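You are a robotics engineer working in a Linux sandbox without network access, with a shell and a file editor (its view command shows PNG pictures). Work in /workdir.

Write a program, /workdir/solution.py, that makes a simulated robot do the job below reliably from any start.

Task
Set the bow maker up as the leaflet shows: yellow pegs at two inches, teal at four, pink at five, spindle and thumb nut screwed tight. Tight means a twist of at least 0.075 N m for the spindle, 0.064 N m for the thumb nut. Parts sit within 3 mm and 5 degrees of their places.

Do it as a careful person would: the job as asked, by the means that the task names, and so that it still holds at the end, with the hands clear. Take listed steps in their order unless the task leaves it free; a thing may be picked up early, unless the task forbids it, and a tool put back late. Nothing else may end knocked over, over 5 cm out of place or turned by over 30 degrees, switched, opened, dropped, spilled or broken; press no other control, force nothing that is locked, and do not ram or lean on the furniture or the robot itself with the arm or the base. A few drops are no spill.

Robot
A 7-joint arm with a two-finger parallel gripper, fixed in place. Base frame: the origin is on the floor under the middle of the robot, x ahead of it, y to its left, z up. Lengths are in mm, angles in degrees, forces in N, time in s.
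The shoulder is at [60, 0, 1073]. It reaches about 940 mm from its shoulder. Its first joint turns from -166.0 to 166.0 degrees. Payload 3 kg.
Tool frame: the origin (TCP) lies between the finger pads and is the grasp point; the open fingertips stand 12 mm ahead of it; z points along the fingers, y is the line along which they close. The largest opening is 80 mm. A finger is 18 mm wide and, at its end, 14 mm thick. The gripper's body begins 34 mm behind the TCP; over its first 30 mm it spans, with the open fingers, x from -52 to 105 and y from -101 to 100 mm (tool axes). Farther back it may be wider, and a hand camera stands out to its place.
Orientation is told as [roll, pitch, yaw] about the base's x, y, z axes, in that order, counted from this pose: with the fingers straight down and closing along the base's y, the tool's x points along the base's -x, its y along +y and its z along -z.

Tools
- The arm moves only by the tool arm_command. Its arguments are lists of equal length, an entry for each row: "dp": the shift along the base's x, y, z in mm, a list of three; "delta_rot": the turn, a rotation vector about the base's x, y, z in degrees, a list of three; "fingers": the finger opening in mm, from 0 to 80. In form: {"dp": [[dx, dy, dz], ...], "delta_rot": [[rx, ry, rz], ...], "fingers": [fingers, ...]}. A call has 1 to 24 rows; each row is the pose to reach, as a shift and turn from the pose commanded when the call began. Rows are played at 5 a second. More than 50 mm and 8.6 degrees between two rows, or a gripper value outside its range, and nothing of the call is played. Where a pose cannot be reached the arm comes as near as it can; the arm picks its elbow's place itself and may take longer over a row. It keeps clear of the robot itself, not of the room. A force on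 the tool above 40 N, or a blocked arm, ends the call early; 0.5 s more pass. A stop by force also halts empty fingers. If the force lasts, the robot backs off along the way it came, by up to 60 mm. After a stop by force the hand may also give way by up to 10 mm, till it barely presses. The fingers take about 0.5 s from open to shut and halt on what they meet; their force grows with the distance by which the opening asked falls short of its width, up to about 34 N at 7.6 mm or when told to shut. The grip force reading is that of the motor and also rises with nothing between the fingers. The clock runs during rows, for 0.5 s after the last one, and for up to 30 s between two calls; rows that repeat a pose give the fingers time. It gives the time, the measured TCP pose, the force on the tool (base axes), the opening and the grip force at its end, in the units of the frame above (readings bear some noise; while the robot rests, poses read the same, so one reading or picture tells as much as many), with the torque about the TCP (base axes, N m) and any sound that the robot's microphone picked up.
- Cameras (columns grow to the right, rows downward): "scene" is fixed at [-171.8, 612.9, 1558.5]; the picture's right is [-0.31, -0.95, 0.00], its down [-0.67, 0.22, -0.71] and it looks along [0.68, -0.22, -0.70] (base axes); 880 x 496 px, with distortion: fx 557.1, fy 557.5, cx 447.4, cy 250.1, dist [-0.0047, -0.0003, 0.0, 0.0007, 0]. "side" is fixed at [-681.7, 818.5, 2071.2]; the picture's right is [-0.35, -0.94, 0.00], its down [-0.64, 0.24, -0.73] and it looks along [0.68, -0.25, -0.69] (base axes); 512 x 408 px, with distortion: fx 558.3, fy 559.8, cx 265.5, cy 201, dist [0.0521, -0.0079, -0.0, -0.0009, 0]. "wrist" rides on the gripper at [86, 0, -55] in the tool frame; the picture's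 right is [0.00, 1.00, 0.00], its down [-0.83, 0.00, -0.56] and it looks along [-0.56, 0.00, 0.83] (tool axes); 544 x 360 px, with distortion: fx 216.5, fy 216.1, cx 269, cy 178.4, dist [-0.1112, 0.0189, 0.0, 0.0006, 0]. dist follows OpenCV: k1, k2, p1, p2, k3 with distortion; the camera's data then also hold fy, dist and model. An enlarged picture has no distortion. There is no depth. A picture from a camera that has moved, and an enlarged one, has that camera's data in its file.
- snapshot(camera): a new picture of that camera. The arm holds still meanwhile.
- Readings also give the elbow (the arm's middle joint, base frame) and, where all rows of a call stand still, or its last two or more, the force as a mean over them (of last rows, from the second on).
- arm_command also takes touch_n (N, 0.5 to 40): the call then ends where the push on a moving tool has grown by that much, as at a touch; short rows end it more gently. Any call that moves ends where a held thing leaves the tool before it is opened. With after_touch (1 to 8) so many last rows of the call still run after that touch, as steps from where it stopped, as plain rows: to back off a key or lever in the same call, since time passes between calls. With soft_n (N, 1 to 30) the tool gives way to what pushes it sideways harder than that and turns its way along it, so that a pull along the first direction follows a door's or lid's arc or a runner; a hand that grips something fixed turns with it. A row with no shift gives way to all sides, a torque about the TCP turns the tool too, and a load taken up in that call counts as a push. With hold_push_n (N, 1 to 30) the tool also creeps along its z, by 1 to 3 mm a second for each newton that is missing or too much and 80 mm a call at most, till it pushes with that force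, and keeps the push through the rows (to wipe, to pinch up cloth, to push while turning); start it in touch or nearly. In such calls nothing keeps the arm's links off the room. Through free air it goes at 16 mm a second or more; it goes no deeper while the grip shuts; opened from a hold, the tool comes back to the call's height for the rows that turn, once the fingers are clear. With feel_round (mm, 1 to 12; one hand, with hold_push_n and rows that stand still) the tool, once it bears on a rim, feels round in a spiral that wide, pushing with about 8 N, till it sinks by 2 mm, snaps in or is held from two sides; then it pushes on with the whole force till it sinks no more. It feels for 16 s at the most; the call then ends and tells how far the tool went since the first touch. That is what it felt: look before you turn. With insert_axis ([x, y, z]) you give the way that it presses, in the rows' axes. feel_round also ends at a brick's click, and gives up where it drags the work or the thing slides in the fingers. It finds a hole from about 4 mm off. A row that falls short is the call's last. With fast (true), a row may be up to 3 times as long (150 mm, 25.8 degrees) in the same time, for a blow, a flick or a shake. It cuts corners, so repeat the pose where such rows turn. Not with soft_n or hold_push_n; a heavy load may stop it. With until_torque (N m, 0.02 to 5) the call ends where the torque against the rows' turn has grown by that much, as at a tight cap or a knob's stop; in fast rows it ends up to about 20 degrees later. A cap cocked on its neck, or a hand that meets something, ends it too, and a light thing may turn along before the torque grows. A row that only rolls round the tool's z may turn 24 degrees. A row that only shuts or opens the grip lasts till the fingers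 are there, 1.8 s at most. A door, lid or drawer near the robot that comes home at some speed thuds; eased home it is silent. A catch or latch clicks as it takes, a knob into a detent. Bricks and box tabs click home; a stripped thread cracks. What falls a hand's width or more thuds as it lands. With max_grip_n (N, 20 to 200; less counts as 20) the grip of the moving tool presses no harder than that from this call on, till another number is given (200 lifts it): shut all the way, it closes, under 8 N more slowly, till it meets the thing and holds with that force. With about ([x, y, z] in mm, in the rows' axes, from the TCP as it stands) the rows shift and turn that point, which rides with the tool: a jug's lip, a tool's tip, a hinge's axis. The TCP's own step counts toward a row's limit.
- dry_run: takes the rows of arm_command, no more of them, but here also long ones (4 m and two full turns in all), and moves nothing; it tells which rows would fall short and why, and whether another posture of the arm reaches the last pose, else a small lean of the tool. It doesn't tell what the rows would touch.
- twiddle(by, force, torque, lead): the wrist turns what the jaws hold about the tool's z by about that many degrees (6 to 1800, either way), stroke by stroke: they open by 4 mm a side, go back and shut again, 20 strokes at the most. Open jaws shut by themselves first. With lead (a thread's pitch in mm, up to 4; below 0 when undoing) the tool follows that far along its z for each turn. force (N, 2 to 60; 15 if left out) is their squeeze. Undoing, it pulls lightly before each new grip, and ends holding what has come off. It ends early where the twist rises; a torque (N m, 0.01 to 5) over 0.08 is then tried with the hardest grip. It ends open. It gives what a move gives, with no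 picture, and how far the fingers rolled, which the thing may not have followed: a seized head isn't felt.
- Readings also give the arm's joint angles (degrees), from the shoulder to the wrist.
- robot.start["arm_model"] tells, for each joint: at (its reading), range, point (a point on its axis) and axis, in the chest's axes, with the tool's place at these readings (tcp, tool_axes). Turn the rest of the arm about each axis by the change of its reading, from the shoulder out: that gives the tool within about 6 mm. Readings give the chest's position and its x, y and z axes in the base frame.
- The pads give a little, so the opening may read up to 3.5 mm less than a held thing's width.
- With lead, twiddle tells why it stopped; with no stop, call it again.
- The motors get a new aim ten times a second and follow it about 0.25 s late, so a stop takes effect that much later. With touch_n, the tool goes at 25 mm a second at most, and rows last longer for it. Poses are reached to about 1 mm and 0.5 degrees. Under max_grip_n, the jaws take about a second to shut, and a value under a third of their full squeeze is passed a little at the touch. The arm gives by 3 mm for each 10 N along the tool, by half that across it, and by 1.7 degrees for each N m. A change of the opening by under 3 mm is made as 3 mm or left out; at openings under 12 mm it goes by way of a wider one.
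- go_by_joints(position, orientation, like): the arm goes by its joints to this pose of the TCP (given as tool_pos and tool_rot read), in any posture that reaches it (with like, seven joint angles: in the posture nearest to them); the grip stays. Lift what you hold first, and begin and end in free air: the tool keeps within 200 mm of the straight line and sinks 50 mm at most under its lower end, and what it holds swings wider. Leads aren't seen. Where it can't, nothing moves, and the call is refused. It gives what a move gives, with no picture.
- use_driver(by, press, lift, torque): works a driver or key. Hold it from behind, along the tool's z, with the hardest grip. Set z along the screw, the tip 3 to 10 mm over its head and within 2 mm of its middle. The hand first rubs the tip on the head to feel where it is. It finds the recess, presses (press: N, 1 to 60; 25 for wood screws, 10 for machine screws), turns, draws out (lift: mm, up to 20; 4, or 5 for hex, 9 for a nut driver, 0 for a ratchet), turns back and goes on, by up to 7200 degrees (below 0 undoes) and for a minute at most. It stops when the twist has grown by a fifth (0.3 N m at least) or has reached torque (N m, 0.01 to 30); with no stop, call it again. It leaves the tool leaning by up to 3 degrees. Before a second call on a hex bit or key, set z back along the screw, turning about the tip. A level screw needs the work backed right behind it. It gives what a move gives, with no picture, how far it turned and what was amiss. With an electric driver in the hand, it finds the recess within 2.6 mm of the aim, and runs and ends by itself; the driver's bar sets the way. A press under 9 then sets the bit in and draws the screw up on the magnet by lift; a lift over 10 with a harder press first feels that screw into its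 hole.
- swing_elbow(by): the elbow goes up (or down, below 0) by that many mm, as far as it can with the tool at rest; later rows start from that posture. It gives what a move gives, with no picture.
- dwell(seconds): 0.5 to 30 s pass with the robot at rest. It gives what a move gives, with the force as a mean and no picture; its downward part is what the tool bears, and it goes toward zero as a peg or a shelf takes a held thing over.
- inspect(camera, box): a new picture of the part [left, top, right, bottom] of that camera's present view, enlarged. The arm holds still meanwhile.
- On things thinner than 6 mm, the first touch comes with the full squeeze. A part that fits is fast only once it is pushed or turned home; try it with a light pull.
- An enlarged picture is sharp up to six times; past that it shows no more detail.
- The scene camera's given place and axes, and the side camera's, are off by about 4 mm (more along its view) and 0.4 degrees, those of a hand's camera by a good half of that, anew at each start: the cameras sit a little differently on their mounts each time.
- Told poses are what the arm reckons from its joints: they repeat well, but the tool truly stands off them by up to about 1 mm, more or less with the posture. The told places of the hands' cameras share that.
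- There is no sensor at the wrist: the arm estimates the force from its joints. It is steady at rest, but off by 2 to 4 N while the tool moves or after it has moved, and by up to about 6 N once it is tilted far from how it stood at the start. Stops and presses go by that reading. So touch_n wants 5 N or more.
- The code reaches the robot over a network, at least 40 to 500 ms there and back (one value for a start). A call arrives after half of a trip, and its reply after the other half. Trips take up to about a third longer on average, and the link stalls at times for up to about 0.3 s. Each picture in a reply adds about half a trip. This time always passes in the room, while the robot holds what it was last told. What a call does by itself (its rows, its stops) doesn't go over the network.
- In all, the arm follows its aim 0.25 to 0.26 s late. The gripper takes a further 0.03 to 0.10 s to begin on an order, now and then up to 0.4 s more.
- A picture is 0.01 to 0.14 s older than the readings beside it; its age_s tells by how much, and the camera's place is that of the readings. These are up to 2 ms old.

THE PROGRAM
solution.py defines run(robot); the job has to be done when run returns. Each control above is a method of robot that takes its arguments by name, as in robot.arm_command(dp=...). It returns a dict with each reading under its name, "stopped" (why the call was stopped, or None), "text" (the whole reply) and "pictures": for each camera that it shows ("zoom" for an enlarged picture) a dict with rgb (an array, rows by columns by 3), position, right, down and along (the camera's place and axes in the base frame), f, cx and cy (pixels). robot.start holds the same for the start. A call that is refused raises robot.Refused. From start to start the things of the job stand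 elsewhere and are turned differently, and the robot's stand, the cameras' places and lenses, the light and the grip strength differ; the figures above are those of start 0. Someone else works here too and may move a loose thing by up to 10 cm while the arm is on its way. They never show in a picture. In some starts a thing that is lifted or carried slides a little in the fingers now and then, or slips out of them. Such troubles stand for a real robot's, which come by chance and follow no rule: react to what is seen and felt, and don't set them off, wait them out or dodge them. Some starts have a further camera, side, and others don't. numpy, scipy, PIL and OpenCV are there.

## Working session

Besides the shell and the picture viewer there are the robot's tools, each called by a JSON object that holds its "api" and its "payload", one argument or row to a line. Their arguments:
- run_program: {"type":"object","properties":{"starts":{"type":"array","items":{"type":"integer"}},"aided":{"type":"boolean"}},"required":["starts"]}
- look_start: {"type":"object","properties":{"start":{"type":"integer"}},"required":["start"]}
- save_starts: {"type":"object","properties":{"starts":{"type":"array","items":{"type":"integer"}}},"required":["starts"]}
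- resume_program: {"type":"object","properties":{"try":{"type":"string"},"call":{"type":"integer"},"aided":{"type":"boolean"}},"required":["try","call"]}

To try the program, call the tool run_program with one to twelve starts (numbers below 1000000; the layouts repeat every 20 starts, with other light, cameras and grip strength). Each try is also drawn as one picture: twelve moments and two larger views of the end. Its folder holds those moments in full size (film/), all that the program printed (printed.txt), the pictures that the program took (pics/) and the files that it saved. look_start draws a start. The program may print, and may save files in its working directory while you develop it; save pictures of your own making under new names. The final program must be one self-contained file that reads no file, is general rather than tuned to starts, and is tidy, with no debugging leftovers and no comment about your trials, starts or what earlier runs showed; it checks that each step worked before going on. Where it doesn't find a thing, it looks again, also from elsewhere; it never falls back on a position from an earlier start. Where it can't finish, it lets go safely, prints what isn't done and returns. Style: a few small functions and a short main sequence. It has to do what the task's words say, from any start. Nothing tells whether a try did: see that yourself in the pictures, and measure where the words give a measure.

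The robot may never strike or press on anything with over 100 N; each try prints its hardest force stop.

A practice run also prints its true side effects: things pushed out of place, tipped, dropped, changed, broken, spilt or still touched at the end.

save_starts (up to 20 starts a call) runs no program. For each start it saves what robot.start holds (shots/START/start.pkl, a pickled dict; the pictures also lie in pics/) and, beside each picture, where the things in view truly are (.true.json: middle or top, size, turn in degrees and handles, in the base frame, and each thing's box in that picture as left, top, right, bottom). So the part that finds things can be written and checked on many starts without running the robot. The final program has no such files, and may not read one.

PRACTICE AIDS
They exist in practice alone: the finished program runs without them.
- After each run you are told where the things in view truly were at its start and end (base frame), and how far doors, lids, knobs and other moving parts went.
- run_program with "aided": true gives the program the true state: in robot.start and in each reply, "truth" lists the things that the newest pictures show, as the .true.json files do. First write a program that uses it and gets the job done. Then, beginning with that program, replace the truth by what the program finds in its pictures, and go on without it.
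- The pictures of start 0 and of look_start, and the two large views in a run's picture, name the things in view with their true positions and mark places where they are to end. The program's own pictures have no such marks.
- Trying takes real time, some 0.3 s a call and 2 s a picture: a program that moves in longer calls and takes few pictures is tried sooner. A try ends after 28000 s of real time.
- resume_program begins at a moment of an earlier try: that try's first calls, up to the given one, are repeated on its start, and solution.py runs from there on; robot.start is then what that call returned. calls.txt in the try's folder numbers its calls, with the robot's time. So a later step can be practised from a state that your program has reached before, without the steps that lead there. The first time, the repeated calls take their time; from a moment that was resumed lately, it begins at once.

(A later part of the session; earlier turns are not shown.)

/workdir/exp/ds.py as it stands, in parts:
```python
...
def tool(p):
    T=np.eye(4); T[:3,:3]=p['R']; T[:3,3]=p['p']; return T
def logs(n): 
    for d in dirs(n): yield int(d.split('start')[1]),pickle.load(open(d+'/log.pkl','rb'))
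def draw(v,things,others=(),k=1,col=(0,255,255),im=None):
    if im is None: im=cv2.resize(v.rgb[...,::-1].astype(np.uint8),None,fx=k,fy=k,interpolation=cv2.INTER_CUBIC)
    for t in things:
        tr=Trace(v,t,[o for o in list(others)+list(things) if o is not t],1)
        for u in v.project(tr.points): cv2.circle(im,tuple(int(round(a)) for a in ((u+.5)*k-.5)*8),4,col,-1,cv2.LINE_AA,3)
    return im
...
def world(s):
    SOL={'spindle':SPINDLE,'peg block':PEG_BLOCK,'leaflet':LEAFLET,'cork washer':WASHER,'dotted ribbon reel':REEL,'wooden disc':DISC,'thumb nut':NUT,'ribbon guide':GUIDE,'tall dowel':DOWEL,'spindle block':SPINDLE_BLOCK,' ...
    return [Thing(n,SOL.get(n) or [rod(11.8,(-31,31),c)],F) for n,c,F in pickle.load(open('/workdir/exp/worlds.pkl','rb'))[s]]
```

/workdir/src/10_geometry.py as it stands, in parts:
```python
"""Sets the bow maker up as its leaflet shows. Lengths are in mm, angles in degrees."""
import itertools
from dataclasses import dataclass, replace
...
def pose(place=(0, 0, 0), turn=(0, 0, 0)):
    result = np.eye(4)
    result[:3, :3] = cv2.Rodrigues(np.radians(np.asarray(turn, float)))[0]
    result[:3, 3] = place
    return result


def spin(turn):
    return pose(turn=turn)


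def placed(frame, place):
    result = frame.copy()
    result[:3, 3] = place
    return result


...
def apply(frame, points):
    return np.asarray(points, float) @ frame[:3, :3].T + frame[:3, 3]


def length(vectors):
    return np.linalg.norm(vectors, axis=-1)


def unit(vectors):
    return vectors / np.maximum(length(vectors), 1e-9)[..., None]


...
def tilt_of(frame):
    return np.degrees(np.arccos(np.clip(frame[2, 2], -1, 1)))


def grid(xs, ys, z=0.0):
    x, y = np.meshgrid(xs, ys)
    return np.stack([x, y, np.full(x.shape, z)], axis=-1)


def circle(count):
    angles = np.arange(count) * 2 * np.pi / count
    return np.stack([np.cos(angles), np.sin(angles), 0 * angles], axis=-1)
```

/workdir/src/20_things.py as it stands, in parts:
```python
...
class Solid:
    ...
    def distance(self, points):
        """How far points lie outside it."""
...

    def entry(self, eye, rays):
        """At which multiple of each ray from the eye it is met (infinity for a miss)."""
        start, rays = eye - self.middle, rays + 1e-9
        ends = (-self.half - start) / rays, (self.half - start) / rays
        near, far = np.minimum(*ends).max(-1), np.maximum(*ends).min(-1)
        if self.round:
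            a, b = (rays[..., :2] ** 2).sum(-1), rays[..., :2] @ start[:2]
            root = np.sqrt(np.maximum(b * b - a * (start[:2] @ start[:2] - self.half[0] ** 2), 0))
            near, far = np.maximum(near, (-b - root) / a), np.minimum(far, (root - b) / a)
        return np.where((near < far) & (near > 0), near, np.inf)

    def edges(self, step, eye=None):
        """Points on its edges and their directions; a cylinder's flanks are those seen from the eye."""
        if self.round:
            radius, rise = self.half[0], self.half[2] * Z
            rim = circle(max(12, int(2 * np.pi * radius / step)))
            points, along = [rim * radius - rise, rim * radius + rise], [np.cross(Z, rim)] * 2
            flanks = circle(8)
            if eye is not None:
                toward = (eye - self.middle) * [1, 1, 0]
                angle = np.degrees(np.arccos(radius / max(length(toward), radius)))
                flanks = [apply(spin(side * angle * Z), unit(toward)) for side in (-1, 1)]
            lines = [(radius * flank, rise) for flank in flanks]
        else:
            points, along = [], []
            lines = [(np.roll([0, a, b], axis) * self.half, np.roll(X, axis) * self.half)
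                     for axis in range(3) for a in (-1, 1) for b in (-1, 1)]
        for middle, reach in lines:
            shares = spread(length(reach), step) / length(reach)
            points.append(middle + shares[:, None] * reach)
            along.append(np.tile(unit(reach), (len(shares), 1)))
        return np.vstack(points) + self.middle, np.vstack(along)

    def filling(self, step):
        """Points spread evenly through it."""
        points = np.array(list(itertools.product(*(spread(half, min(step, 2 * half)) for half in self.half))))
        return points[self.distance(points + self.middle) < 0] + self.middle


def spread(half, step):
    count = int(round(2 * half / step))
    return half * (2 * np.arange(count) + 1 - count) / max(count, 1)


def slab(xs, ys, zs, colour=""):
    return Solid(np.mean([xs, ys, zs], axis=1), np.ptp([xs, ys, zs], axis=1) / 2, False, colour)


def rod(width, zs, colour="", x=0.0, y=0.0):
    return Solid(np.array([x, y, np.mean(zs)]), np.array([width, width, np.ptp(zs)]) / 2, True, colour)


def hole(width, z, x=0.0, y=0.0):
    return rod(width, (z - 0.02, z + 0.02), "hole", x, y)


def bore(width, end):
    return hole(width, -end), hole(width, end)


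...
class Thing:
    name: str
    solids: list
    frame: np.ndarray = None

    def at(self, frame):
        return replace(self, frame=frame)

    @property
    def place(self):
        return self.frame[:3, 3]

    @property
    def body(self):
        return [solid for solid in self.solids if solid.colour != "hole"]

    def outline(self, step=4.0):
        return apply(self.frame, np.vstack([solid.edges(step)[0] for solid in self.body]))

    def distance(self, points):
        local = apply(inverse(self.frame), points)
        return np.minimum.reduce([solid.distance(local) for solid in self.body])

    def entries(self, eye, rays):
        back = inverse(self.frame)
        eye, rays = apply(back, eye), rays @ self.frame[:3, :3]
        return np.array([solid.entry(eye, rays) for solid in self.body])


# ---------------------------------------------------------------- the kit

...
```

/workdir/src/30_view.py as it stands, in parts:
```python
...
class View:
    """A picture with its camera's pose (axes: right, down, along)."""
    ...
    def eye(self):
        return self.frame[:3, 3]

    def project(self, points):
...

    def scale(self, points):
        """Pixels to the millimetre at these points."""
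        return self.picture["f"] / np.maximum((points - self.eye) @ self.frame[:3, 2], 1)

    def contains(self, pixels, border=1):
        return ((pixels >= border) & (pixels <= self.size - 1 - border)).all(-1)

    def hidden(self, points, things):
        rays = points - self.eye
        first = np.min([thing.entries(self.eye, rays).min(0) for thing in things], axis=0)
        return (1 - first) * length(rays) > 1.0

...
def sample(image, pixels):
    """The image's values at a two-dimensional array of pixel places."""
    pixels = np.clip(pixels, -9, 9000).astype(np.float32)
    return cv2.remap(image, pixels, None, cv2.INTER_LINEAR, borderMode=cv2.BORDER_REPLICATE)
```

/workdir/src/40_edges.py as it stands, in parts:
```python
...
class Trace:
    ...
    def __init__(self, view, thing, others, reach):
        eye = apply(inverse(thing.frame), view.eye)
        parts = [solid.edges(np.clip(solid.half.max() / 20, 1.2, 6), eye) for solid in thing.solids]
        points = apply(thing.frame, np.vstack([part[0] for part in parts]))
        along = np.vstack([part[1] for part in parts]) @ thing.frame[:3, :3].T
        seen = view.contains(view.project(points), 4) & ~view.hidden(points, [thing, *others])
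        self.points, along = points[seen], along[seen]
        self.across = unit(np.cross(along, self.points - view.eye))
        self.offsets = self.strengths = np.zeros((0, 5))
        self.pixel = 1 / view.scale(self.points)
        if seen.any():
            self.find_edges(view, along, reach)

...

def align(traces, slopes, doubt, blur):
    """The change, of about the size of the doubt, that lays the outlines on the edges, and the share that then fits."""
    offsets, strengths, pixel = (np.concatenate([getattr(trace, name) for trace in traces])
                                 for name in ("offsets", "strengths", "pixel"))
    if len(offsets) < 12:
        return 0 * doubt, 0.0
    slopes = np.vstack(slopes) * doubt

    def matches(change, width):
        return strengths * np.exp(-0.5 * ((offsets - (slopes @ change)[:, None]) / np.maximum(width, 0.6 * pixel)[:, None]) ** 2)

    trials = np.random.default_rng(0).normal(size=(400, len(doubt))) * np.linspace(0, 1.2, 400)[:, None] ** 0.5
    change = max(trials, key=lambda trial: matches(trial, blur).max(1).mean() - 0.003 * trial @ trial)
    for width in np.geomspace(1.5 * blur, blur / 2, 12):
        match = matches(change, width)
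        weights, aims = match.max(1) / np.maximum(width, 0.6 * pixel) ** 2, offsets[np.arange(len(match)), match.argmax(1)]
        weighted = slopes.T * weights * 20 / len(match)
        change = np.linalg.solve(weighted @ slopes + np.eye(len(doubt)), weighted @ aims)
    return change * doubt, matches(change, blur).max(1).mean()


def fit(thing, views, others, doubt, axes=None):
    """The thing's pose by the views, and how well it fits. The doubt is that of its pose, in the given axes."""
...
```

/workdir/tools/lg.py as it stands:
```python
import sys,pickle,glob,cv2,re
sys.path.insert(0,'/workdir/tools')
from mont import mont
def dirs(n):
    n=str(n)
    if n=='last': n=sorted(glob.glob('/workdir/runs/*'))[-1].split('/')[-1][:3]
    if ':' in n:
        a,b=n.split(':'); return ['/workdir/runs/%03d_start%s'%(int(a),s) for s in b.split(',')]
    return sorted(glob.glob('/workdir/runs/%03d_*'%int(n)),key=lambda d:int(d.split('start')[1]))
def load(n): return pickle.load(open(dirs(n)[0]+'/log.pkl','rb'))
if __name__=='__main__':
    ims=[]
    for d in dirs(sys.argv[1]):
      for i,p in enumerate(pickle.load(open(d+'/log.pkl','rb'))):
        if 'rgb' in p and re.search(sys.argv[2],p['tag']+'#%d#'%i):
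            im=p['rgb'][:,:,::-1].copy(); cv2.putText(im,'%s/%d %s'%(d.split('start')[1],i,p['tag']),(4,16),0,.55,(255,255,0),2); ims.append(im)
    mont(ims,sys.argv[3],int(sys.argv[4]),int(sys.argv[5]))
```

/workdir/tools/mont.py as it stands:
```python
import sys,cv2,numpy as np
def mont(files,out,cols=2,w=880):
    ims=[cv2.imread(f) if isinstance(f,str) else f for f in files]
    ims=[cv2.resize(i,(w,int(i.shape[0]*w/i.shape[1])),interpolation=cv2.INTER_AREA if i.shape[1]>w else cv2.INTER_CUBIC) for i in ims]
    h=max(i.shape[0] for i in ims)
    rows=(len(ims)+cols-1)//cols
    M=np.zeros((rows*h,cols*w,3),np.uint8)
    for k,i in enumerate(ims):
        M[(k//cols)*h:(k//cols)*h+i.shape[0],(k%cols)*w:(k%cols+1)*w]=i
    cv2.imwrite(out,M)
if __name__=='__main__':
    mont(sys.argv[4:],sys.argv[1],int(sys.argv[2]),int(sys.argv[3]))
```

View /workdir/v/a.png

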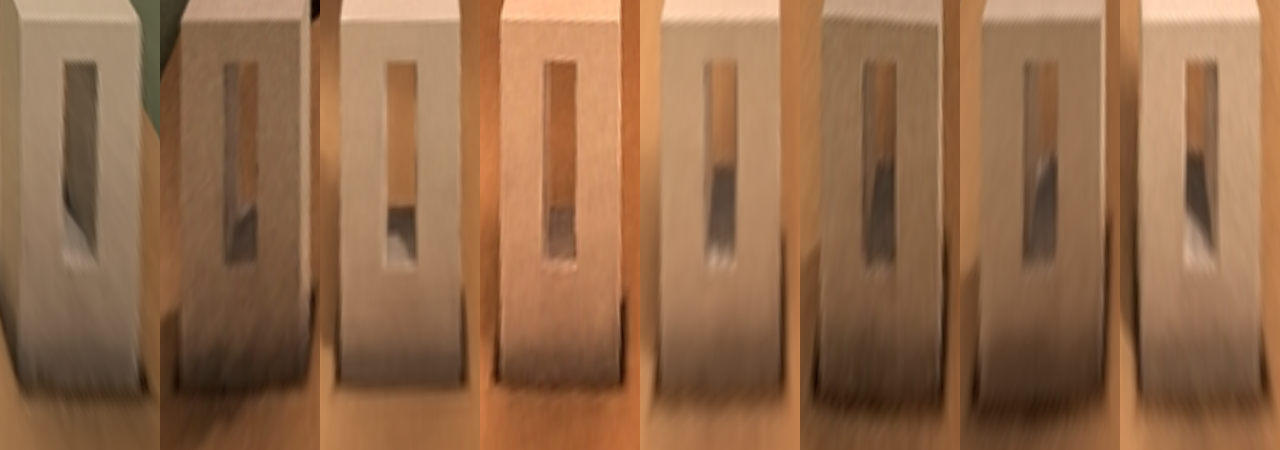

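```bash
cd /workdir && python3 - <<'E'
p='src/20_things.py'; s=open(p).read()
s=s[:s.index('# ---------------------------------------------------------------- the kit')].rstrip()+'\n'
s=s.replace('''    frame: np.ndarray = None
''','''    frame: np.ndarray = None
    rests: tuple = ()       # its poses over whatever it can stand or lie on
    margin: float = 0.0     # room to leave round it, on top of the usual
''')
open(p,'w').write(s)
p='src/30_view.py'; s=open(p).read()
s=s.replace('''    def scale(self''','''    def rays(self, pixels):
        lens = self.picture
        matrix = np.array([[lens["f"], 0, lens["cx"]], [0, lens.get("fy", lens["f"]), lens["cy"]], [0, 0, 1]], float)
        flat = cv2.undistortPoints(pixels.reshape(-1, 1, 2), matrix, np.array(lens.get("dist", [0] * 5), float))
        return unit(np.insert(flat.reshape(pixels.shape), 2, 1, axis=-1)) @ self.frame[:3, :3].T

    def scale(self'''); open(p,'w').write(s)
p='src/40_edges.py'; s=open(p).read()
s=s.replace('''        seen = view.contains(view.project(points), 4)''','''        outward = np.vstack([(part[0] - solid.middle) / np.maximum(solid.half, 1)
                             for part, solid in zip(parts, thing.solids)]) @ thing.frame[:3, :3].T
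        seen = view.contains(view.project(points), 4)''')
s=s.replace('''        self.offsets = self.strengths = np.zeros''','''        self.across *= np.where((self.across * outward[seen]).sum(-1, keepdims=True) < 0, -1, 1)
        self.offsets = self.strengths = np.zeros''')
s=s.replace("    slopes = np.vstack(slopes) * doubt\n","    slopes = np.insert(np.vstack(slopes) * doubt, 0, OUTLINE_DOUBT, axis=1)\n").replace("size=(400, len(doubt))","size=(400, len(doubt) + 1)").replace("np.eye(len(doubt))","np.eye(len(change))").replace("return change * doubt","return change[1:] * doubt")
s=s.replace("\n\n\ndef align","\nOUTLINE_DOUBT = 0.12\n\n\ndef align")
open(p,'w').write(s)
E
cat > src/25_kit.py <<'E'
# ---------------------------------------------------------------- the kit
# The board's axes: x along it, y away from its figures, z up, from the point on its top between the dowel holes.

INCH = 25.4
BOARD_HEIGHT, HOLE_DEPTH, SPINDLE_TOP = 22.0, 18.0, 80.0
PEG_HOLES = [(side * inches * INCH, 0.0) for side in (-1, 1) for inches in (2, 3, 4, 5)]
DOWEL_HOLES = [(0.0, 10.5), (0.0, -10.5)]
INSERT, SLOT = (-210.0, -6.0), (-160.0, -6.0)
BOARD = [slab((-252, 148), (-51, 39), (-BOARD_HEIGHT, 0), "wood"),
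         slab((-163.6, -156.4), (-18.5, 6.5), (-0.52, -0.48), "hole"), hole(15, 0, *INSERT),
         *(hole(12.5, -0.5, *at) for at in PEG_HOLES), *(hole(10.5, -0.5, *at) for at in DOWEL_HOLES)]


@dataclass(eq=False)
class Part(Thing):
    width: float = 0.0      # between the fingers
    holds: tuple = ()       # where it is taken, along its axis
    seat: tuple = ()        # where it belongs, in the board's axes


def standing(height):
    return pose(height * Z)


def lying(height, tilt=90):
    return pose(height * Z, tilt * Y)


def surroundings():
    return [Thing("leaflet", [slab((-210, 210), (0, 3), (0, 302), "white")], rests=(spin(-14 * X),), margin=6),
            Thing("peg block", [slab((-40, 40), (-88, 88), (-8, 8), "wood")], rests=(standing(8),)),
            Thing("spindle block", [slab((-40, 40), (-70, 70), (-8, 8), "wood"), rod(10.6, (8, 24), "wood", 0, -44),
                                    hole(9, 8, 0, 44)], rests=(standing(8),))]


def pin(name, colour, width, tall, at):
    half = tall / 2
    return Part(name, [rod(width - 0.2, (-half, half), colour)], rests=(standing(half + 4), lying(width / 2)),
                width=width, holds=(half - 13, half - 7, half - 22), seat=(*at, half - HOLE_DEPTH))


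def parts_in_order():
    spindle = [rod(27.6, (-6, 6), "brass"), rod(12, (6, 61), "steel"),
               rod(7.5, (-15, -6), "steel"), rod(5.6, (61, 74), "steel")]
    reel = [rod(52, (-19, 19), "reel"), rod(55.2, (-20, -19), "reel"), rod(55.2, (19, 20), "reel"), *bore(13.2, 20)]
    guide = [slab((-3, 3), (-12, 12), (-41, 41), "white"),
             *(slab((face - 0.02, face + 0.02), (-3, 3), (-8, 33), "hole") for face in (-3, 3))]
    return [
        Part("spindle", spindle, rests=(lying(14.5, 98),), width=12, holds=(50, 40, 30), seat=(*INSERT, 6)),
        Part("cork washer", [rod(43.8, (-2, 2), "cork"), *bore(14, 2)], rests=(standing(2),),
             width=44, holds=(5, 8, 11.5), seat=(*INSERT, 14)),
        Part("reel", reel, rests=(standing(20), lying(27.5)), width=55, holds=(18, 8), seat=(*INSERT, 36)),
        Part("wooden disc", [rod(37.8, (-5, 5), "brown"), *bore(13.2, 4.5)], rests=(standing(5), lying(19)),
             width=38, holds=(9.5, 3), seat=(*INSERT, 61)),
        Part("thumb nut", [rod(25.8, (-7, 7), "brass"), *bore(6.5, 6.5)], rests=(standing(7), lying(13)),
             width=26, holds=(8, 3), seat=(*INSERT, 75.4)),
        Part("ribbon guide", guide, rests=(standing(45), lying(3)),
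             width=24, holds=(28, 35, 18), seat=(*SLOT, 41 - HOLE_DEPTH)),
        *(pin(f"{which} dowel", "dowel", 10, 110, at) for which, at in zip(("far", "near"), DOWEL_HOLES)),
        *(pin(f"{which} {colour} peg", colour, 12, 62, (side * inches * INCH, 0))
          for colour, inches in (("yellow", 2), ("teal", 4), ("pink", 5))
          for which, side in (("left", -1), ("right", 1)))]


# ---------------------------------------------------------------- the hand, in the tool's axes

DOWN = spin(180 * Y)
OPEN = 80.0
HAND_BODY = [slab((-21, 21), (-102, 102), (-70, -34)), slab((-32, 32), (-102, 102), (-108, -62)),
             slab((-53, -28), (-17, 17), (-82, -45)), slab((73, 109), (-14, 14), (-86, -48)),
             slab((28, 78), (-14, 14), (-105, -68)), rod(92, (-150, -108)), rod(140, (-290, -150))]


def hand(tool, opening):
    fingers = [slab((-half, half), side * (opening / 2 + np.array(ys)), zs) for side in (-1, 1)
               for half, ys, zs in ((9, (0, 14), (-7, 12)), (10, (4, 21), (-17, -7)), (11, (9, 27), (-34, -17)))]
    return Thing("hand", fingers + HAND_BODY, tool)
E
cat > src/45_colour.py <<'E'
# ---------------------------------------------------------------- finding a shape by its colours
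# A tint is log(red / green), log(blue / green) and log(brightness), each less that of the table top.

TINTS = {"table": [((0, 0, 0), (0.04, 0.06, 0.8))],
         "wood": [((0.27, -0.13, 0.05), (0.07, 0.09, 0.6))],
         "cork": [((0.29, -0.04, 0.1), (0.09, 0.08, 0.45))],
         "white": [((0.13, 0.09, 0.2), (0.07, 0.09, 0.7))],
         "steel": [((0.13, 0.07, -0.05), (0.08, 0.1, 0.65))],
         "reel": [((0.11, 0.12, 0.45), (0.1, 0.08, 0.55)), ((-0.02, 0.17, 0.7), (0.13, 0.1, 0.3)),
                  ((0.7, 0.32, -0.4), (0.45, 0.22, 0.6))],
         "brown": [((0.36, -0.04, -0.4), (0.1, 0.13, 0.5))],
         "dowel": [((0.37, -0.2, -0.95), (0.14, 0.13, 0.45))],
         "brass": [((0.31, -0.6, -0.3), (0.16, 0.3, 0.8))],
         "yellow": [((0.33, -1.1, -0.3), (0.1, 0.55, 0.7))],
         "teal": [((-0.6, 0.11, -0.5), (0.47, 0.13, 0.6))],
         "pink": [((0.59, 0.3, 0), (0.14, 0.2, 0.5))]}


def tint_of(rgb):
    shade = np.log(rgb + 10)
    return np.stack([shade[..., 0] - shade[..., 1], shade[..., 2] - shade[..., 1], shade.mean(-1)], axis=-1)


def likeness(tints, colour):
    if colour not in TINTS:
        return np.full(tints.shape[:-1], 0.6)
    gaps = np.min([(((tints - mean) / span) ** 2).sum(-1) for mean, span in TINTS[colour]], axis=0)
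    return 1 / (1 + gaps ** 2)


class Evidence:
    """Where a view shows a colour that the things already known don't account for."""

    def __init__(self, view, table_tint, known):
        self.view = view
        pixels = grid(*(np.arange(0.0, size, 2) for size in view.size))[..., :2].copy()
        self.tints = tint_of(sample(cv2.GaussianBlur(view.rgb, (0, 0), 0.9), pixels)) - table_tint
        self.rays = view.rays(pixels)
        self.depth = np.full(pixels.shape[:2], 1e4)
        self.expected = likeness(self.tints, "")
        for thing in (view.hand, *known):
            self.account_for(thing)

    def account_for(self, thing):
        for solid, depth in zip(thing.body, thing.entries(self.view.eye, self.rays)):
            nearer = depth < self.depth
            self.depth[nearer] = depth[nearer]
            self.expected[nearer] = likeness(self.tints[nearer], solid.colour)

    def support(self, points, colour):
        """The weighted support for each row of points being of that colour, and the weight."""
        pixels = self.view.project(points)
        layers = np.dstack([likeness(self.tints, colour) - self.expected, self.depth]).astype(np.float32)
        support, depth = np.moveaxis(sample(layers, pixels / 2), -1, 0)
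        weights = self.view.scale(points) * self.view.contains(pixels) * (length(points - self.view.eye) < depth + 2)
        return np.array([(support * weights).sum(-1), weights.sum(-1)])


def scores(thing, frames, evidence, count=150):
    """How well the views bear out the thing in each of these poses, from -1 to 1."""
    step = (sum(8 * solid.half.prod() for solid in thing.body) / count) ** (1 / 3)
    total, points = 0, 0
    for solid in thing.body:
        filling = solid.filling(step)
        points += len(filling)
        filling = filling @ frames[:, :3, :3].transpose(0, 2, 1) + frames[:, None, :3, 3]
        total = total + sum(each.support(filling, solid.colour) for each in evidence)
    return total[0] / (total[1] + 0.15 * points)


def search(thing, rest, floor, evidence):
    """The best score and pose of the thing resting in this way on any point of the floor."""
    support, weight = sum(each.support((floor + rest[:3, 3])[:, None] + 0.6 * thing.body[0].half.min() * circle(4),
                                       thing.body[0].colour) for each in evidence)
    size = max(solid.half.max() for solid in thing.body)
    seeds = floor[np.argsort(-support / (weight + 1))[:int(100 + size ** 2 / 3)]][::1 + int(size / 25)]
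    turns = [0] if tilt_of(rest) < 1 and thing.body[0].round else range(0, 360, 12)
    frames = np.array([pose(seed, turn * Z) @ rest for seed in seeds for turn in turns])
    chance = np.random.default_rng(0)
    for count, kept, scatter in ((30, 30, 4), (100, 12, 2), (200, 6, 1)):
        frames = frames[np.argsort(-scores(thing, frames, evidence, count))[:kept]]
        frames = np.array([placed(spin(turn * Z) @ frame, frame[:3, 3] + [x, y, 0]) for frame in frames
                           for x, y, turn in [(0, 0, 0), *scatter * chance.normal(size=(25, 3))]])
    result = scores(thing, frames, evidence, 300)
    return result.max(), frames[result.argmax()]
E
cat > exp/t7.py <<'E'
from ds import *
C=pickle.load(open('exp/cal2.pkl','rb')); ims=[]
NM={'reel':'dotted ribbon reel'}
for s,L in logs(sys.argv[1]):
    t0=time.time(); B,M=C[s]; W=world(s); V=[]
    for p in L:
        if p['tag']=='survey': v=View(p,tool(p)@M); v.hand=hand(tool(p),80); V.append(v)
    G=grid(np.arange(-700,700,4.),np.arange(-400,400,4.),-22); P=apply(B,G); near=(abs(G[...,1]+6)>60)&(abs(G[...,1])<120)&(abs(G[...,0])<250)
    ok=[v.contains(v.project(P))&~v.hidden(P,[v.hand]) for v in V]; T=[tint_of(sample(v.rgb,v.project(P))) for v in V]
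    ref=np.median(np.vstack([t[o&near] for t,o in zip(T,ok)]),0)
    m=cv2.medianBlur(np.any([o&(likeness(t-ref,'table')>.4) for t,o in zip(T,ok)],0).astype(np.uint8),7)>0
    lo,hi=G[m].min(0),G[m].max(0)
    table=Thing('table',[slab((lo[0],hi[0]),(lo[1],hi[1]),(-60,-22),'table')],B); known=[table,Thing('board',BOARD,B)]
    ev=[Evidence(v,ref,known) for v in V]; floor=apply(B,grid(np.arange(lo[0],hi[0],5),np.arange(lo[1],hi[1],5),-22).reshape(-1,3))
    A={t.name:t for t in surroundings()+parts_in_order()}
    order=['leaflet','reel']+[n for n in A if n.endswith(' peg') or 'dowel' in n]+['peg block','spindle block','ribbon guide','wooden disc','spindle','thumb nut']
    out=[]
    for n in order:
        t=A[n]; r=[search(t,rest,floor,ev) for rest in t.rests]; sc,t.frame=max(r,key=lambda a:a[0])
        cands=[w for w in W if w.solids[0].colour==t.solids[0].colour and (('peg' in n or 'dowel' in n) and 'block' not in n or w.name==NM.get(n,n))]
        e0=min(length((w.place-t.place)[:2]) for w in cands)
        t.frame,q=fit(t,V,known,[3,3,0,0,0,3]); e=min(length((w.place-t.place)[:2]) for w in cands)
        for x in ev: x.account_for(t)
        known.append(t); out.append('%s %.2f/%.2f e%.0f>%.1f q%.2f'%(''.join(w[0] for w in n.split()),sc,min(a[0] for a in r),e0,e,q))
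    print(s,lo[:2],hi[:2],round(time.time()-t0),' | '.join(out))
    ims+=[draw(v,known[2:],[v.hand]) for v in V]
mont(ims,'v/a.png',3,544)
E
python3 exp/t7.py 12:1,2,3,5
```

```text
Traceback (most recent call last):
  File "/workdir/exp/t7.py", line 5, in <module>
    t0=time.time(); B,M=C[s]; W=world(s); V=[]
                                ~~~~~^^^
  File "/workdir/exp/ds.py", line 35, in world
    SOL={'spindle':SPINDLE,'peg block':PEG_BLOCK,'leaflet':LEAFLET,'cork washer':WASHER,'dotted ribbon reel':REEL,'wooden disc':DISC,'thumb nut':NUT,'ribbon guide':GUIDE,'tall dowel':DOWEL,'spindle block':SPINDLE_BLOCK,'board':BOARD}
                   ^^^^^^^
NameError: name 'SPINDLE' is not defined
```

```bash
cd /workdir && cat >> exp/ds.py <<'E'
_K={t.name:t.solids for t in surroundings()+parts_in_order()}
SPINDLE,PEG_BLOCK,LEAFLET,WASHER,REEL,DISC,NUT,GUIDE,DOWEL,SPINDLE_BLOCK=[_K[n] for n in('spindle','peg block','leaflet','cork washer','reel','wooden disc','thumb nut','ribbon guide','far dowel','spindle block')]
E
python3 exp/t7.py 12:1,2,3,5
```

```text
Traceback (most recent call last):
  File "/workdir/exp/t7.py", line 19, in <module>
    t=A[n]; r=[search(t,rest,floor,ev) for rest in t.rests]; sc,t.frame=max(r,key=lambda a:a[0])
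               ~~~~~~^^^^^^^^^^^^^^^^^
  File "/workdir/src/45_colour.py", line 81, in search
    frames = frames[np.argsort(-scores(thing, frames, evidence, count))[:kept]]
                                ~~~~~~^^^^^^^^^^^^^^^^^^^^^^^^^^^^^^^^
  File "/workdir/src/45_colour.py", line 67, in scores
    total = total + sum(each.support(filling, solid.colour) for each in evidence)
                    ~~~^^^^^^^^^^^^^^^^^^^^^^^^^^^^^^^^^^^^^^^^^^^^^^^^^^^^^^^^^^
  File "/workdir/src/45_colour.py", line 67, in <genexpr>
    total = total + sum(each.support(filling, solid.colour) for each in evidence)
                        ~~~~~~~~~~~~^^^^^^^^^^^^^^^^^^^^^^^
  File "/workdir/src/45_colour.py", line 54, in support
    support, depth = np.moveaxis(sample(layers, pixels / 2), -1, 0)
                                 ~~~~~~^^^^^^^^^^^^^^^^^^^^
  File "/workdir/src/30_view.py", line 62, in sample
    return cv2.remap(image, pixels, None, cv2.INTER_LINEAR, borderMode=cv2.BORDER_REPLICATE)
           ~~~~~~~~~^^^^^^^^^^^^^^^^^^^^^^^^^^^^^^^^^^^^^^^^^^^^^^^^^^^^^^^^^^^^^^^^^^^^^^^^
cv2.error: OpenCV(4.12.0) /io/opencv/modules/imgproc/src/imgwarp.cpp:1713: error: (-215:Assertion failed) dst.cols < SHRT_MAX && dst.rows < SHRT_MAX && src.cols < SHRT_MAX && src.rows < SHRT_MAX in function 'remap'
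```

```bash
cd /workdir && python3 - <<'E'
p='src/20_things.py'; s=open(p).read()
a=s.index('    def filling('); b=s.index('def slab(')
s=s[:a]+'''    def filling(self, count):
        """Up to so many points, spread evenly through it."""
        shares = (np.arange(count)[:, None] * [0.81917, 0.67104, 0.5497] + 0.5) % 1
        points = self.middle + (2 * shares - 1) * self.half
        return points[self.distance(points) < 0]


'''+s[b:]
s=s.replace('''            shares = spread(length(reach), step) / length(reach)
''','''            shares = np.linspace(-1, 1, 2 * round(2 * length(reach) / step) + 1)[1::2]
''')
open(p,'w').write(s)
p='src/45_colour.py'; s=open(p).read()
a=s.index('class Evidence'); b=s.index('def search(')
s=s[:a]+'''class Evidence:
    """Where a view shows a colour that the things already known don't account for."""

    def __init__(self, view, table_tint, known):
        self.view = view
        self.tints = tint_of(cv2.GaussianBlur(view.rgb, (0, 0), 0.9)) - table_tint
        self.rays = view.rays(grid(*(np.arange(0.0, size) for size in view.size))[..., :2].copy())
        self.depth = np.full(self.tints.shape[:2], 1e4)
        self.expected = likeness(self.tints, "")
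        self.likeness = functools.cache(functools.partial(likeness, self.tints))
        for thing in (view.hand, *known):
            self.account_for(thing)

    def account_for(self, thing):
        for solid in thing.body:
            piece = replace(thing, solids=[solid])
            pixels = np.clip(self.view.project(piece.outline(10)), 2, self.view.size).astype(int)
            (left, top), (right, bottom) = pixels.min(0) - 2, pixels.max(0) + 3
            box = np.s_[top:bottom, left:right]
            depth = piece.entry(self.view.eye, self.rays[box])
            nearer = depth < self.depth[box]
            self.depth[box][nearer] = depth[nearer]
            self.expected[box][nearer] = likeness(self.tints[box][nearer], solid.colour)

    def support(self, points, colour):
        """The weighted support for each row of points being of that colour, and the weight."""
        pixels = self.view.project(points)
        column, row = np.moveaxis(np.clip(pixels + 0.5, 0, self.view.size - 1).astype(int), -1, 0)
        in_sight = self.view.contains(pixels) & (length(points - self.view.eye) < self.depth[row, column] + 2)
        weights = self.view.scale(points) * in_sight
        support = self.likeness(colour)[row, column] - self.expected[row, column]
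        return np.array([(support * weights).sum(-1), weights.sum(-1)])


def scores(thing, frames, evidence, count=300):
    """How well the views bear out the thing in each of these poses, from -1 to 1."""
    areas = np.array([solid.half.prod() ** (2 / 3) for solid in thing.body])
    total = 0
    for solid, area in zip(thing.body, areas):
        points = solid.filling(1 + int(count * area / areas.sum()))
        points = points @ frames[:, :3, :3].transpose(0, 2, 1) + frames[:, None, :3, 3]
        total = total + sum(each.support(points, solid.colour) for each in evidence)
    return total[0] / (total[1] + 0.12 * count)


'''+s[b:]
open(p,'w').write(s)
p='src/10_geometry.py'; s=open(p).read(); open(p,'w').write(s.replace('import itertools','import functools\nimport itertools'))
p='src/20_things.py'; s=open(p).read()
s=s.replace('def entries(self','def entry(self').replace('return np.array([solid.entry(eye, rays) for solid in self.body])','return np.minimum.reduce([solid.entry(eye, rays) for solid in self.body])'); open(p,'w').write(s)
p='src/30_view.py'; s=open(p).read(); open(p,'w').write(s.replace('thing.entries(self.eye, rays).min(0)','thing.entry(self.eye, rays)'))
E
python3 exp/t7.py 12:1,2,3,5
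```

```text
1 [-536. -216.] [516. 288.] 10 l 0.35/0.35 e6>6.4 q0.19 | r 0.80/0.80 e4>1.0 q0.71 | fd 0.59/0.19 e5>4.4 q0.72 | nd 0.50/0.18 e3>1.2 q0.75 | lyp 0.68/0.40 e0>1.4 q0.69 | ryp 0.56/0.31 e1>1.6 q0.66 | ltp 0.60/0.39 e1>1.9 q0.78 | rtp 0.52/0.31 e3>1.4 q0.76 | lpp 0.68/0.34 e1>1.7 q0.74 | rpp 0.54/0.28 e1>1.4 q0.81 | pb 0.68/0.68 e3>2.1 q0.68 | sb 0.61/0.61 e4>1.4 q0.56 | rg 0.74/0.70 e547>552.1 q0.54 | wd 0.50/0.25 e2>1.4 q0.87 | s 0.60/0.60 e2>1.2 q0.59 | tn 0.68/0.67 e3>1.8 q0.73
2 [-540. -216.] [516. 288.] 10 l 0.38/0.38 e9>9.0 q0.26 | r 0.70/0.67 e6>1.3 q0.62 | fd 0.61/0.27 e2>4.6 q0.68 | nd 0.57/0.24 e4>4.1 q0.67 | lyp 0.70/0.43 e0>1.1 q0.62 | ryp 0.57/0.30 e3>1.0 q0.63 | ltp 0.55/0.40 e4>1.0 q0.64 | rtp 0.53/0.40 e1>1.1 q0.66 | lpp 0.65/0.31 e0>1.1 q0.79 | rpp 0.51/0.24 e2>0.8 q0.77 | pb 0.66/0.66 e2>0.8 q0.72 | sb 0.63/0.63 e5>0.7 q0.60 | rg 0.81/0.80 e211>209.4 q0.24 | wd 0.51/0.35 e1>0.5 q0.80 | s 0.51/0.51 e2>1.1 q0.53 | tn 0.52/0.48 e2>0.3 q0.74
3 [-540. -212.] [516. 288.] 10 l 0.31/0.31 e23>25.0 q0.39 | r 0.75/0.73 e4>1.1 q0.70 | fd 0.53/0.24 e4>3.7 q0.80 | nd 0.49/0.16 e3>3.8 q0.78 | lyp 0.75/0.42 e1>1.2 q0.70 | ryp 0.67/0.42 e2>0.6 q0.60 | ltp 0.64/0.39 e2>1.1 q0.66 | rtp 0.46/0.35 e1>0.9 q0.67 | lpp 0.65/0.46 e1>1.1 q0.70 | rpp 0.58/0.30 e1>1.1 q0.69 | pb 0.62/0.62 e3>1.0 q0.82 | sb 0.60/0.60 e4>1.0 q0.49 | rg 0.79/0.72 e660>663.3 q0.29 | wd 0.48/0.41 e0>0.1 q0.87 | s 0.43/0.43 e572>572.5 q0.22 | tn 0.71/0.70 e3>1.7 q0.33
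5 [-540. -212.] [516. 288.] 10 l 0.32/0.32 e18>17.0 q0.14 | r 0.77/0.76 e2>5.1 q0.25 | fd 0.42/0.13 e3>3.7 q0.73 | nd 0.42/0.12 e4>3.8 q0.72 | lyp 0.69/0.42 e1>0.5 q0.66 | ryp 0.66/0.42 e2>0.6 q0.55 | ltp 0.57/0.39 e1>0.7 q0.71 | rtp 0.55/0.39 e1>0.3 q0.68 | lpp 0.65/0.47 e1>0.6 q0.66 | rpp 0.54/0.30 e2>0.3 q0.75 | pb 0.65/0.65 e6>6.7 q0.60 | sb 0.63/0.63 e3>0.9 q0.63 | rg 0.76/0.72 e348>348.0 q0.35 | wd 0.52/0.47 e1>0.7 q0.84 | s 0.54/0.54 e2>1.3 q0.52 | tn 0.60/0.58 e3>0.8 q0.71
```

```bash
cd /workdir && cat > exp/t8.py <<'E'
from ds import *
C=pickle.load(open('exp/cal2.pkl','rb')); ims=[]
for s,L in logs(sys.argv[1]):
    t0=time.time(); B,M=C[s]; W=world(s); V=[]
    for p in L:
        if p['tag']=='survey': v=View(p,tool(p)@M); v.hand=hand(tool(p),80); V.append(v)
    G=grid(np.arange(-700,700,4.),np.arange(-400,400,4.),-22); P=apply(B,G); near=(abs(G[...,1]+6)>60)&(abs(G[...,1])<120)&(abs(G[...,0])<250)
    ok=[v.contains(v.project(P))&~v.hidden(P,[v.hand]) for v in V]; T=[tint_of(sample(v.rgb,v.project(P))) for v in V]
    ref=np.median(np.vstack([t[o&near] for t,o in zip(T,ok)]),0)
    m=cv2.medianBlur(np.any([o&(likeness(t-ref,'table')>.4) for t,o in zip(T,ok)],0).astype(np.uint8),7)>0
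    lo,hi=G[m].min(0),G[m].max(0)
    table=Thing('table',[slab((lo[0],hi[0]),(lo[1],hi[1]),(-60,-22),'table')],B)
    for v in V:
        e=Evidence(v,ref,W+[table]); im=v.rgb[...,::-1]*.7; im[...,0]+=150*np.clip(1-e.expected/.6,0,1); im[...,1]+=50*(e.expected==.6); ims.append(np.clip(im,0,255).astype(np.uint8))
mont(ims,'v/a.png',3,600)
E
python3 exp/t8.py 12:3,5,14
```

```text
(no output)
```

View /workdir/v/a.png

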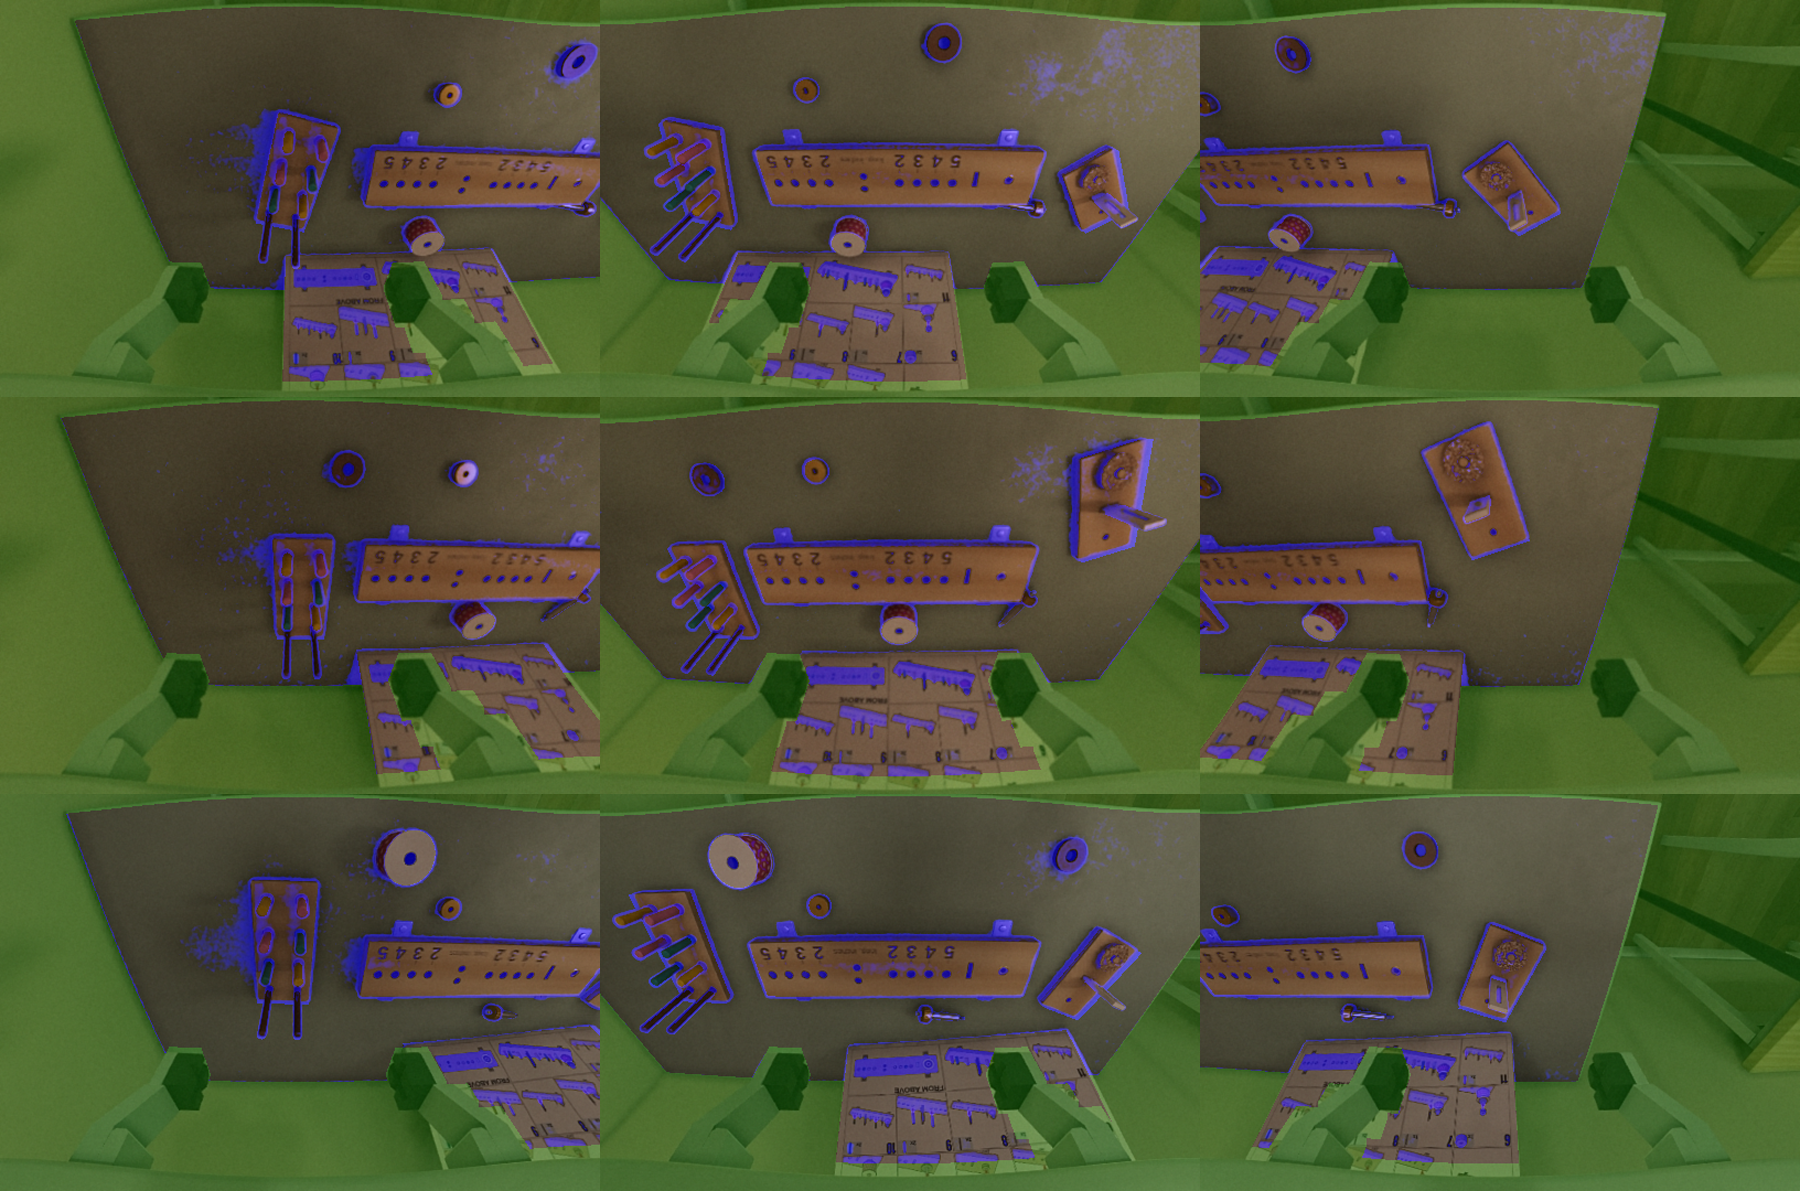

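```bash
cd /workdir && python3 - <<'E'
p='src/45_colour.py'; s=open(p).read()
s=s.replace('''"table": [((0, 0, 0), (0.04, 0.06, 0.8))],''','''"table": [((0.005, 0.005, 0), (0.055, 0.075, 0.9))],
         "print": [((0.12, 0.09, 0.1), (0.06, 0.08, 0.7)), ((0.22, -0.1, -0.3), (0.13, 0.25, 0.6))],''')
a=s.index('def search(')
s=s[:a]+'''def search(thing, rest, floor, evidence):
    """The likeliest few poses of the thing, resting in this way on any point of the floor."""
    core, size = thing.body[0], max(solid.half.max() for solid in thing.body)
    probes = (floor + rest[:3, 3])[:, None] + 0.6 * core.half[:2].min() * circle(4)
    support, weight = sum(each.support(probes, core.colour) for each in evidence)
    seeds = floor[np.argsort(-support / (weight + 1))[:int(100 + size ** 2 / 3)]][::1 + int(size / 25) ** 2]
    turns = [0] if tilt_of(rest) < 1 and core.round else range(0, 360, 12)
    frames = np.array([pose(seed, turn * Z) @ rest for seed in seeds for turn in turns])
    frames = frames[np.argsort(-scores(thing, frames, evidence, 40))]
    found = []
    while len(found) < 4 and len(frames):
        found.append(climb(thing, frames[0], evidence, 3 + size / 12))
        frames = frames[length(frames[:, :3, 3] - frames[0, :3, 3]) + 20 * length(frames[:, :3, 1] - frames[0, :3, 1]) > 20]
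    return found


def climb(thing, frame, evidence, stride):
    chance = np.random.default_rng(0)
    for scatter in np.geomspace(stride, 0.7, 7):
        steps = np.insert(scatter * chance.normal(size=(40, 3)) * [1, 1, 5 / stride], 0, 0, axis=0)
        frames = np.array([placed(spin(turn * Z) @ frame, frame[:3, 3] + [x, y, 0]) for x, y, turn in steps])
        result = scores(thing, frames, evidence)
        frame = frames[result.argmax()]
    return result.max(), frame
'''
s=s.replace("self.likeness(colour)[row, column] - self.expected[row, column]","self.likeness(colour)[row, column] - np.maximum(self.expected[row, column], 0.2)")
s=s.replace('''    areas = np.array([solid.half.prod() ** (2 / 3) for solid in thing.body])
''','''    solids = [solid for solid in thing.body if solid.colour]
    areas = np.array([solid.half.prod() ** (2 / 3) for solid in solids])
''').replace("zip(thing.body, areas)","zip(solids, areas)")
open(p,'w').write(s)
p='src/25_kit.py'; s=open(p).read()
s=s.replace('''    return [Thing("leaflet", [slab((-210, 210), (0, 3), (0, 302), "white")], rests''','''    leaflet = [slab((-210, 210), (0, 3), (0, 302), "print"),
               *(slab((-210, 210), (3, 135 - 0.45 * z), (z, z + 75)) for z in (0, 75, 150, 225))]
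    return [Thing("leaflet", leaflet, rests''')
s=s.replace('''"wood"),
         slab((-163.6''','''"wood"),
         *(slab((x - 11, x + 11), (-73, 61), (-BOARD_HEIGHT, -19)) for x in (-204, 100)),
         slab((-163.6''')
open(p,'w').write(s)
p='src/40_edges.py'; s=open(p).read()
s=s.replace("        parts = [solid.edges","        solids = [solid for solid in thing.solids if solid.colour]\n        parts = [solid.edges").replace("eye) for solid in thing.solids]","eye) for solid in solids]").replace("zip(parts, thing.solids)","zip(parts, solids)")
open(p,'w').write(s)
p='exp/t7.py'; s=open(p).read()
a=s.index("        t=A[n]"); b=s.index("        for x in ev")
s=s[:a]+'''        t=A[n]; r=sorted([c for rest in t.rests for c in search(t,rest,floor,ev)],key=lambda a:-a[0]); r2=[]
        cands=[w for w in W if w.solids[0].colour==t.solids[0].colour and (('peg' in n or 'dowel' in n) and 'block' not in n or w.name==NM.get(n,n))]
        err=lambda F:min(length((w.place-F[:3,3])[:2])+10*length(w.frame[:3,2]-F[:3,2]) for w in cands)
        for sc,F in r[:3]:
            if sc>r[0][0]-.15: F2,q=fit(t.at(F),V,known+[],[3,3,0,0,0,3]); r2.append((sc+q,sc,q,F,F2))
        _,sc,q,F,t.frame=max(r2,key=lambda a:a[0]); e0,e=err(F),err(t.frame); r=[(max([a for a,F in r if err(F)>10]+[-1]),)]
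'''+s[b:]
open(p,'w').write(s)
E
python3 exp/t7.py 12:1,2,3,5,6,8 > v/o1.txt & python3 exp/t7.py 12:10,12,14,15,16,18 > v/o2.txt; wait; cat v/o1.txt v/o2.txt | sed -E 's/ \| [lr][ytp]p [^|]*//g; s/\| [lr][ytp]p [^|]*//g; s/0\././g'
```

```text
1 [-536. -216.] [516. 288.] 10 l .40/.43 e32>3.8 q.44 | r .63/.62 e4>1.0 q.71 | fd .41/.20 e5>4.4 q.72 | nd .33/.20 e2>1.2 q.74| pb .52/.19 e2>2.0 q.68 | sb .42/-1.00 e1>1.7 q.68 | rg .59/.59 e560>559.0 q.33 | wd .31/.19 e2>1.4 q.87 | s .43/.18 e3>1.3 q.59 | tn .49/.48 e2>1.8 q.73
2 [-54. -216.] [516. 292.] 10 l .44/.44 e19>19.4 q.42 | r .30/.31 e157>158.1 q.43 | fd .43/.26 e2>4.6 q.68 | nd .26/.26 e787>785.9 q.46| pb .47/.28 e2>.8 q.71 | sb .44/-1.00 e1>.8 q.64 | rg .53/.53 e505>502.4 q.37 | wd .32/.16 e1>.5 q.79 | s .34/.27 e2>1.4 q.53 | tn .34/.29 e2>.3 q.74
3 [-54. -216.] [516. 288.] 10 l .41/.41 e2>.2 q.50 | r .56/.55 e3>1.1 q.70 | fd .31/.17 e3>3.8 q.78 | nd .34/.17 e3>3.7 q.81| pb .45/-1.00 e3>1.0 q.82 | sb .42/-1.00 e3>.9 q.56 | rg .21/.21 e179>181.5 q.81 | wd .29/.21 e1>.1 q.87 | s .23/.17 e2>2.0 q.55 | tn .51/.51 e3>.5 q.74
5 [-54. -216.] [516. 288.] 11 l .39/.37 e9>.4 q.54 | r .59/.60 e17>19.1 q.30 | fd .24/.23 e2>3.7 q.73 | nd .23/.23 e787>786.7 q.45| pb .46/.25 e1>.8 q.73 | sb .44/-1.00 e1>.7 q.67 | rg .19/.16 e2>1.0 q.56 | wd .33/.29 e1>.7 q.84 | s .36/.25 e2>1.4 q.53 | tn .41/.40 e3>.8 q.71
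6 [-54. -216.] [516. 288.] 10 l .43/.43 e12>14.2 q.46 | r .62/.60 e3>.2 q.70 | fd .38/.16 e1>1.3 q.76 | nd .34/.16 e1>1.1 q.75| pb .46/.28 e4>.5 q.76 | sb .43/.29 e3>.5 q.73 | rg .64/.64 e493>484.4 q.50 | wd .27/.23 e1>.4 q.79 | s .37/.37 e222>218.4 q.24 | tn .59/.56 e1>.1 q.64
8 [-54. -212.] [512. 288.] 11 l .40/.42 e32>32.7 q.42 | r .58/.57 e3>.7 q.64 | fd .40/.14 e3>3.2 q.74 | nd .40/.14 e3>4.0 q.76| pb .48/.23 e2>.2 q.87 | sb .45/-1.00 e1>1.5 q.69 | rg .63/.63 e513>512.8 q.33 | wd .39/.28 e1>.0 q.85 | s .35/.21 e3>.5 q.56 | tn .58/.56 e1>.8 q.66
10 [-54. -216.] [516. 288.] 10 l .43/.43 e2>1.2 q.56 | r .61/.60 e3>.7 q.68 | fd .38/.22 e1>1.8 q.77 | nd .37/.22 e2>1.8 q.72| pb .46/.24 e3>.5 q.88 | sb .40/-1.00 e1>.6 q.73 | rg .42/.00 e8>8.9 q.52 | wd .35/.35 e2>1.0 q.86 | s .35/.25 e2>1.1 q.55 | tn .60/.57 e1>.8 q.70
12 [-54. -212.] [512. 292.] 10 l .45/.45 e25>24.6 q.25 | r .58/.59 e4>.7 q.56 | fd .49/.49 e94>93.4 q.65 | nd .37/.23 e2>2.0 q.80| pb .50/-1.00 e2>.4 q.78 | sb .43/-1.00 e3>.4 q.71 | rg .60/.60 e517>519.0 q.47 | wd .30/.20 e0>.5 q.75 | s .32/.32 e192>194.4 q.28 | tn .48/.47 e2>.5 q.68
14 [-54. -212.] [516. 292.] 10 l .44/.44 e26>25.4 q.53 | r .62/.63 e2>.3 q.61 | fd .43/.19 e2>3.2 q.83 | nd .39/.05 e3>2.9 q.84| pb .40/.40 e615>616.4 q.81 | sb .44/.47 e622>622.4 q.40 | rg .21/.11 e1>1.7 q.53 | wd .27/.26 e2>.6 q.90 | s .05/.06 e246>248.8 q.24 | tn .16/.17 e3>.9 q.66
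15 [-54. -216.] [516. 288.] 10 l .42/.42 e14>7.9 q.53 | r .58/.57 e4>.9 q.76 | fd .35/.12 e3>3.1 q.85 | nd .33/.12 e2>2.5 q.78| pb .43/.23 e1>.7 q.73 | sb .41/-1.00 e1>1.1 q.70 | rg .52/.52 e593>593.3 q.45 | wd .27/.24 e3>1.1 q.93 | s .35/.21 e2>2.4 q.54 | tn .34/.29 e2>.8 q.84
16 [-54. -212.] [516. 288.] 10 l .45/.45 e22>23.0 q.29 | r .58/.58 e3>.4 q.66 | fd .29/.19 e3>3.3 q.73 | nd .33/.19 e3>3.0 q.80| pb .46/-1.00 e3>1.7 q.78 | sb .42/-1.00 e2>.6 q.66 | rg .50/.50 e518>518.6 q.48 | wd .42/.36 e1>.6 q.91 | s .37/.21 e3>.5 q.61 | tn .50/.48 e2>1.2 q.82
18 [-536. -216.] [516. 288.] 11 l .39/.41 e43>4.9 q.22 | r .60/.59 e2>.4 q.63 | fd .36/.36 e121>121.2 q.40 | nd .28/.28 e795>799.4 q.47| pb .45/.21 e3>1.6 q.78 | sb .42/-1.00 e2>.5 q.77 | rg .56/.58 e594>594.3 q.28 | wd .27/.20 e1>.5 q.75 | s .29/.31 e160>16.3 q.21 | tn .31/.27 e2>.5 q.67
```

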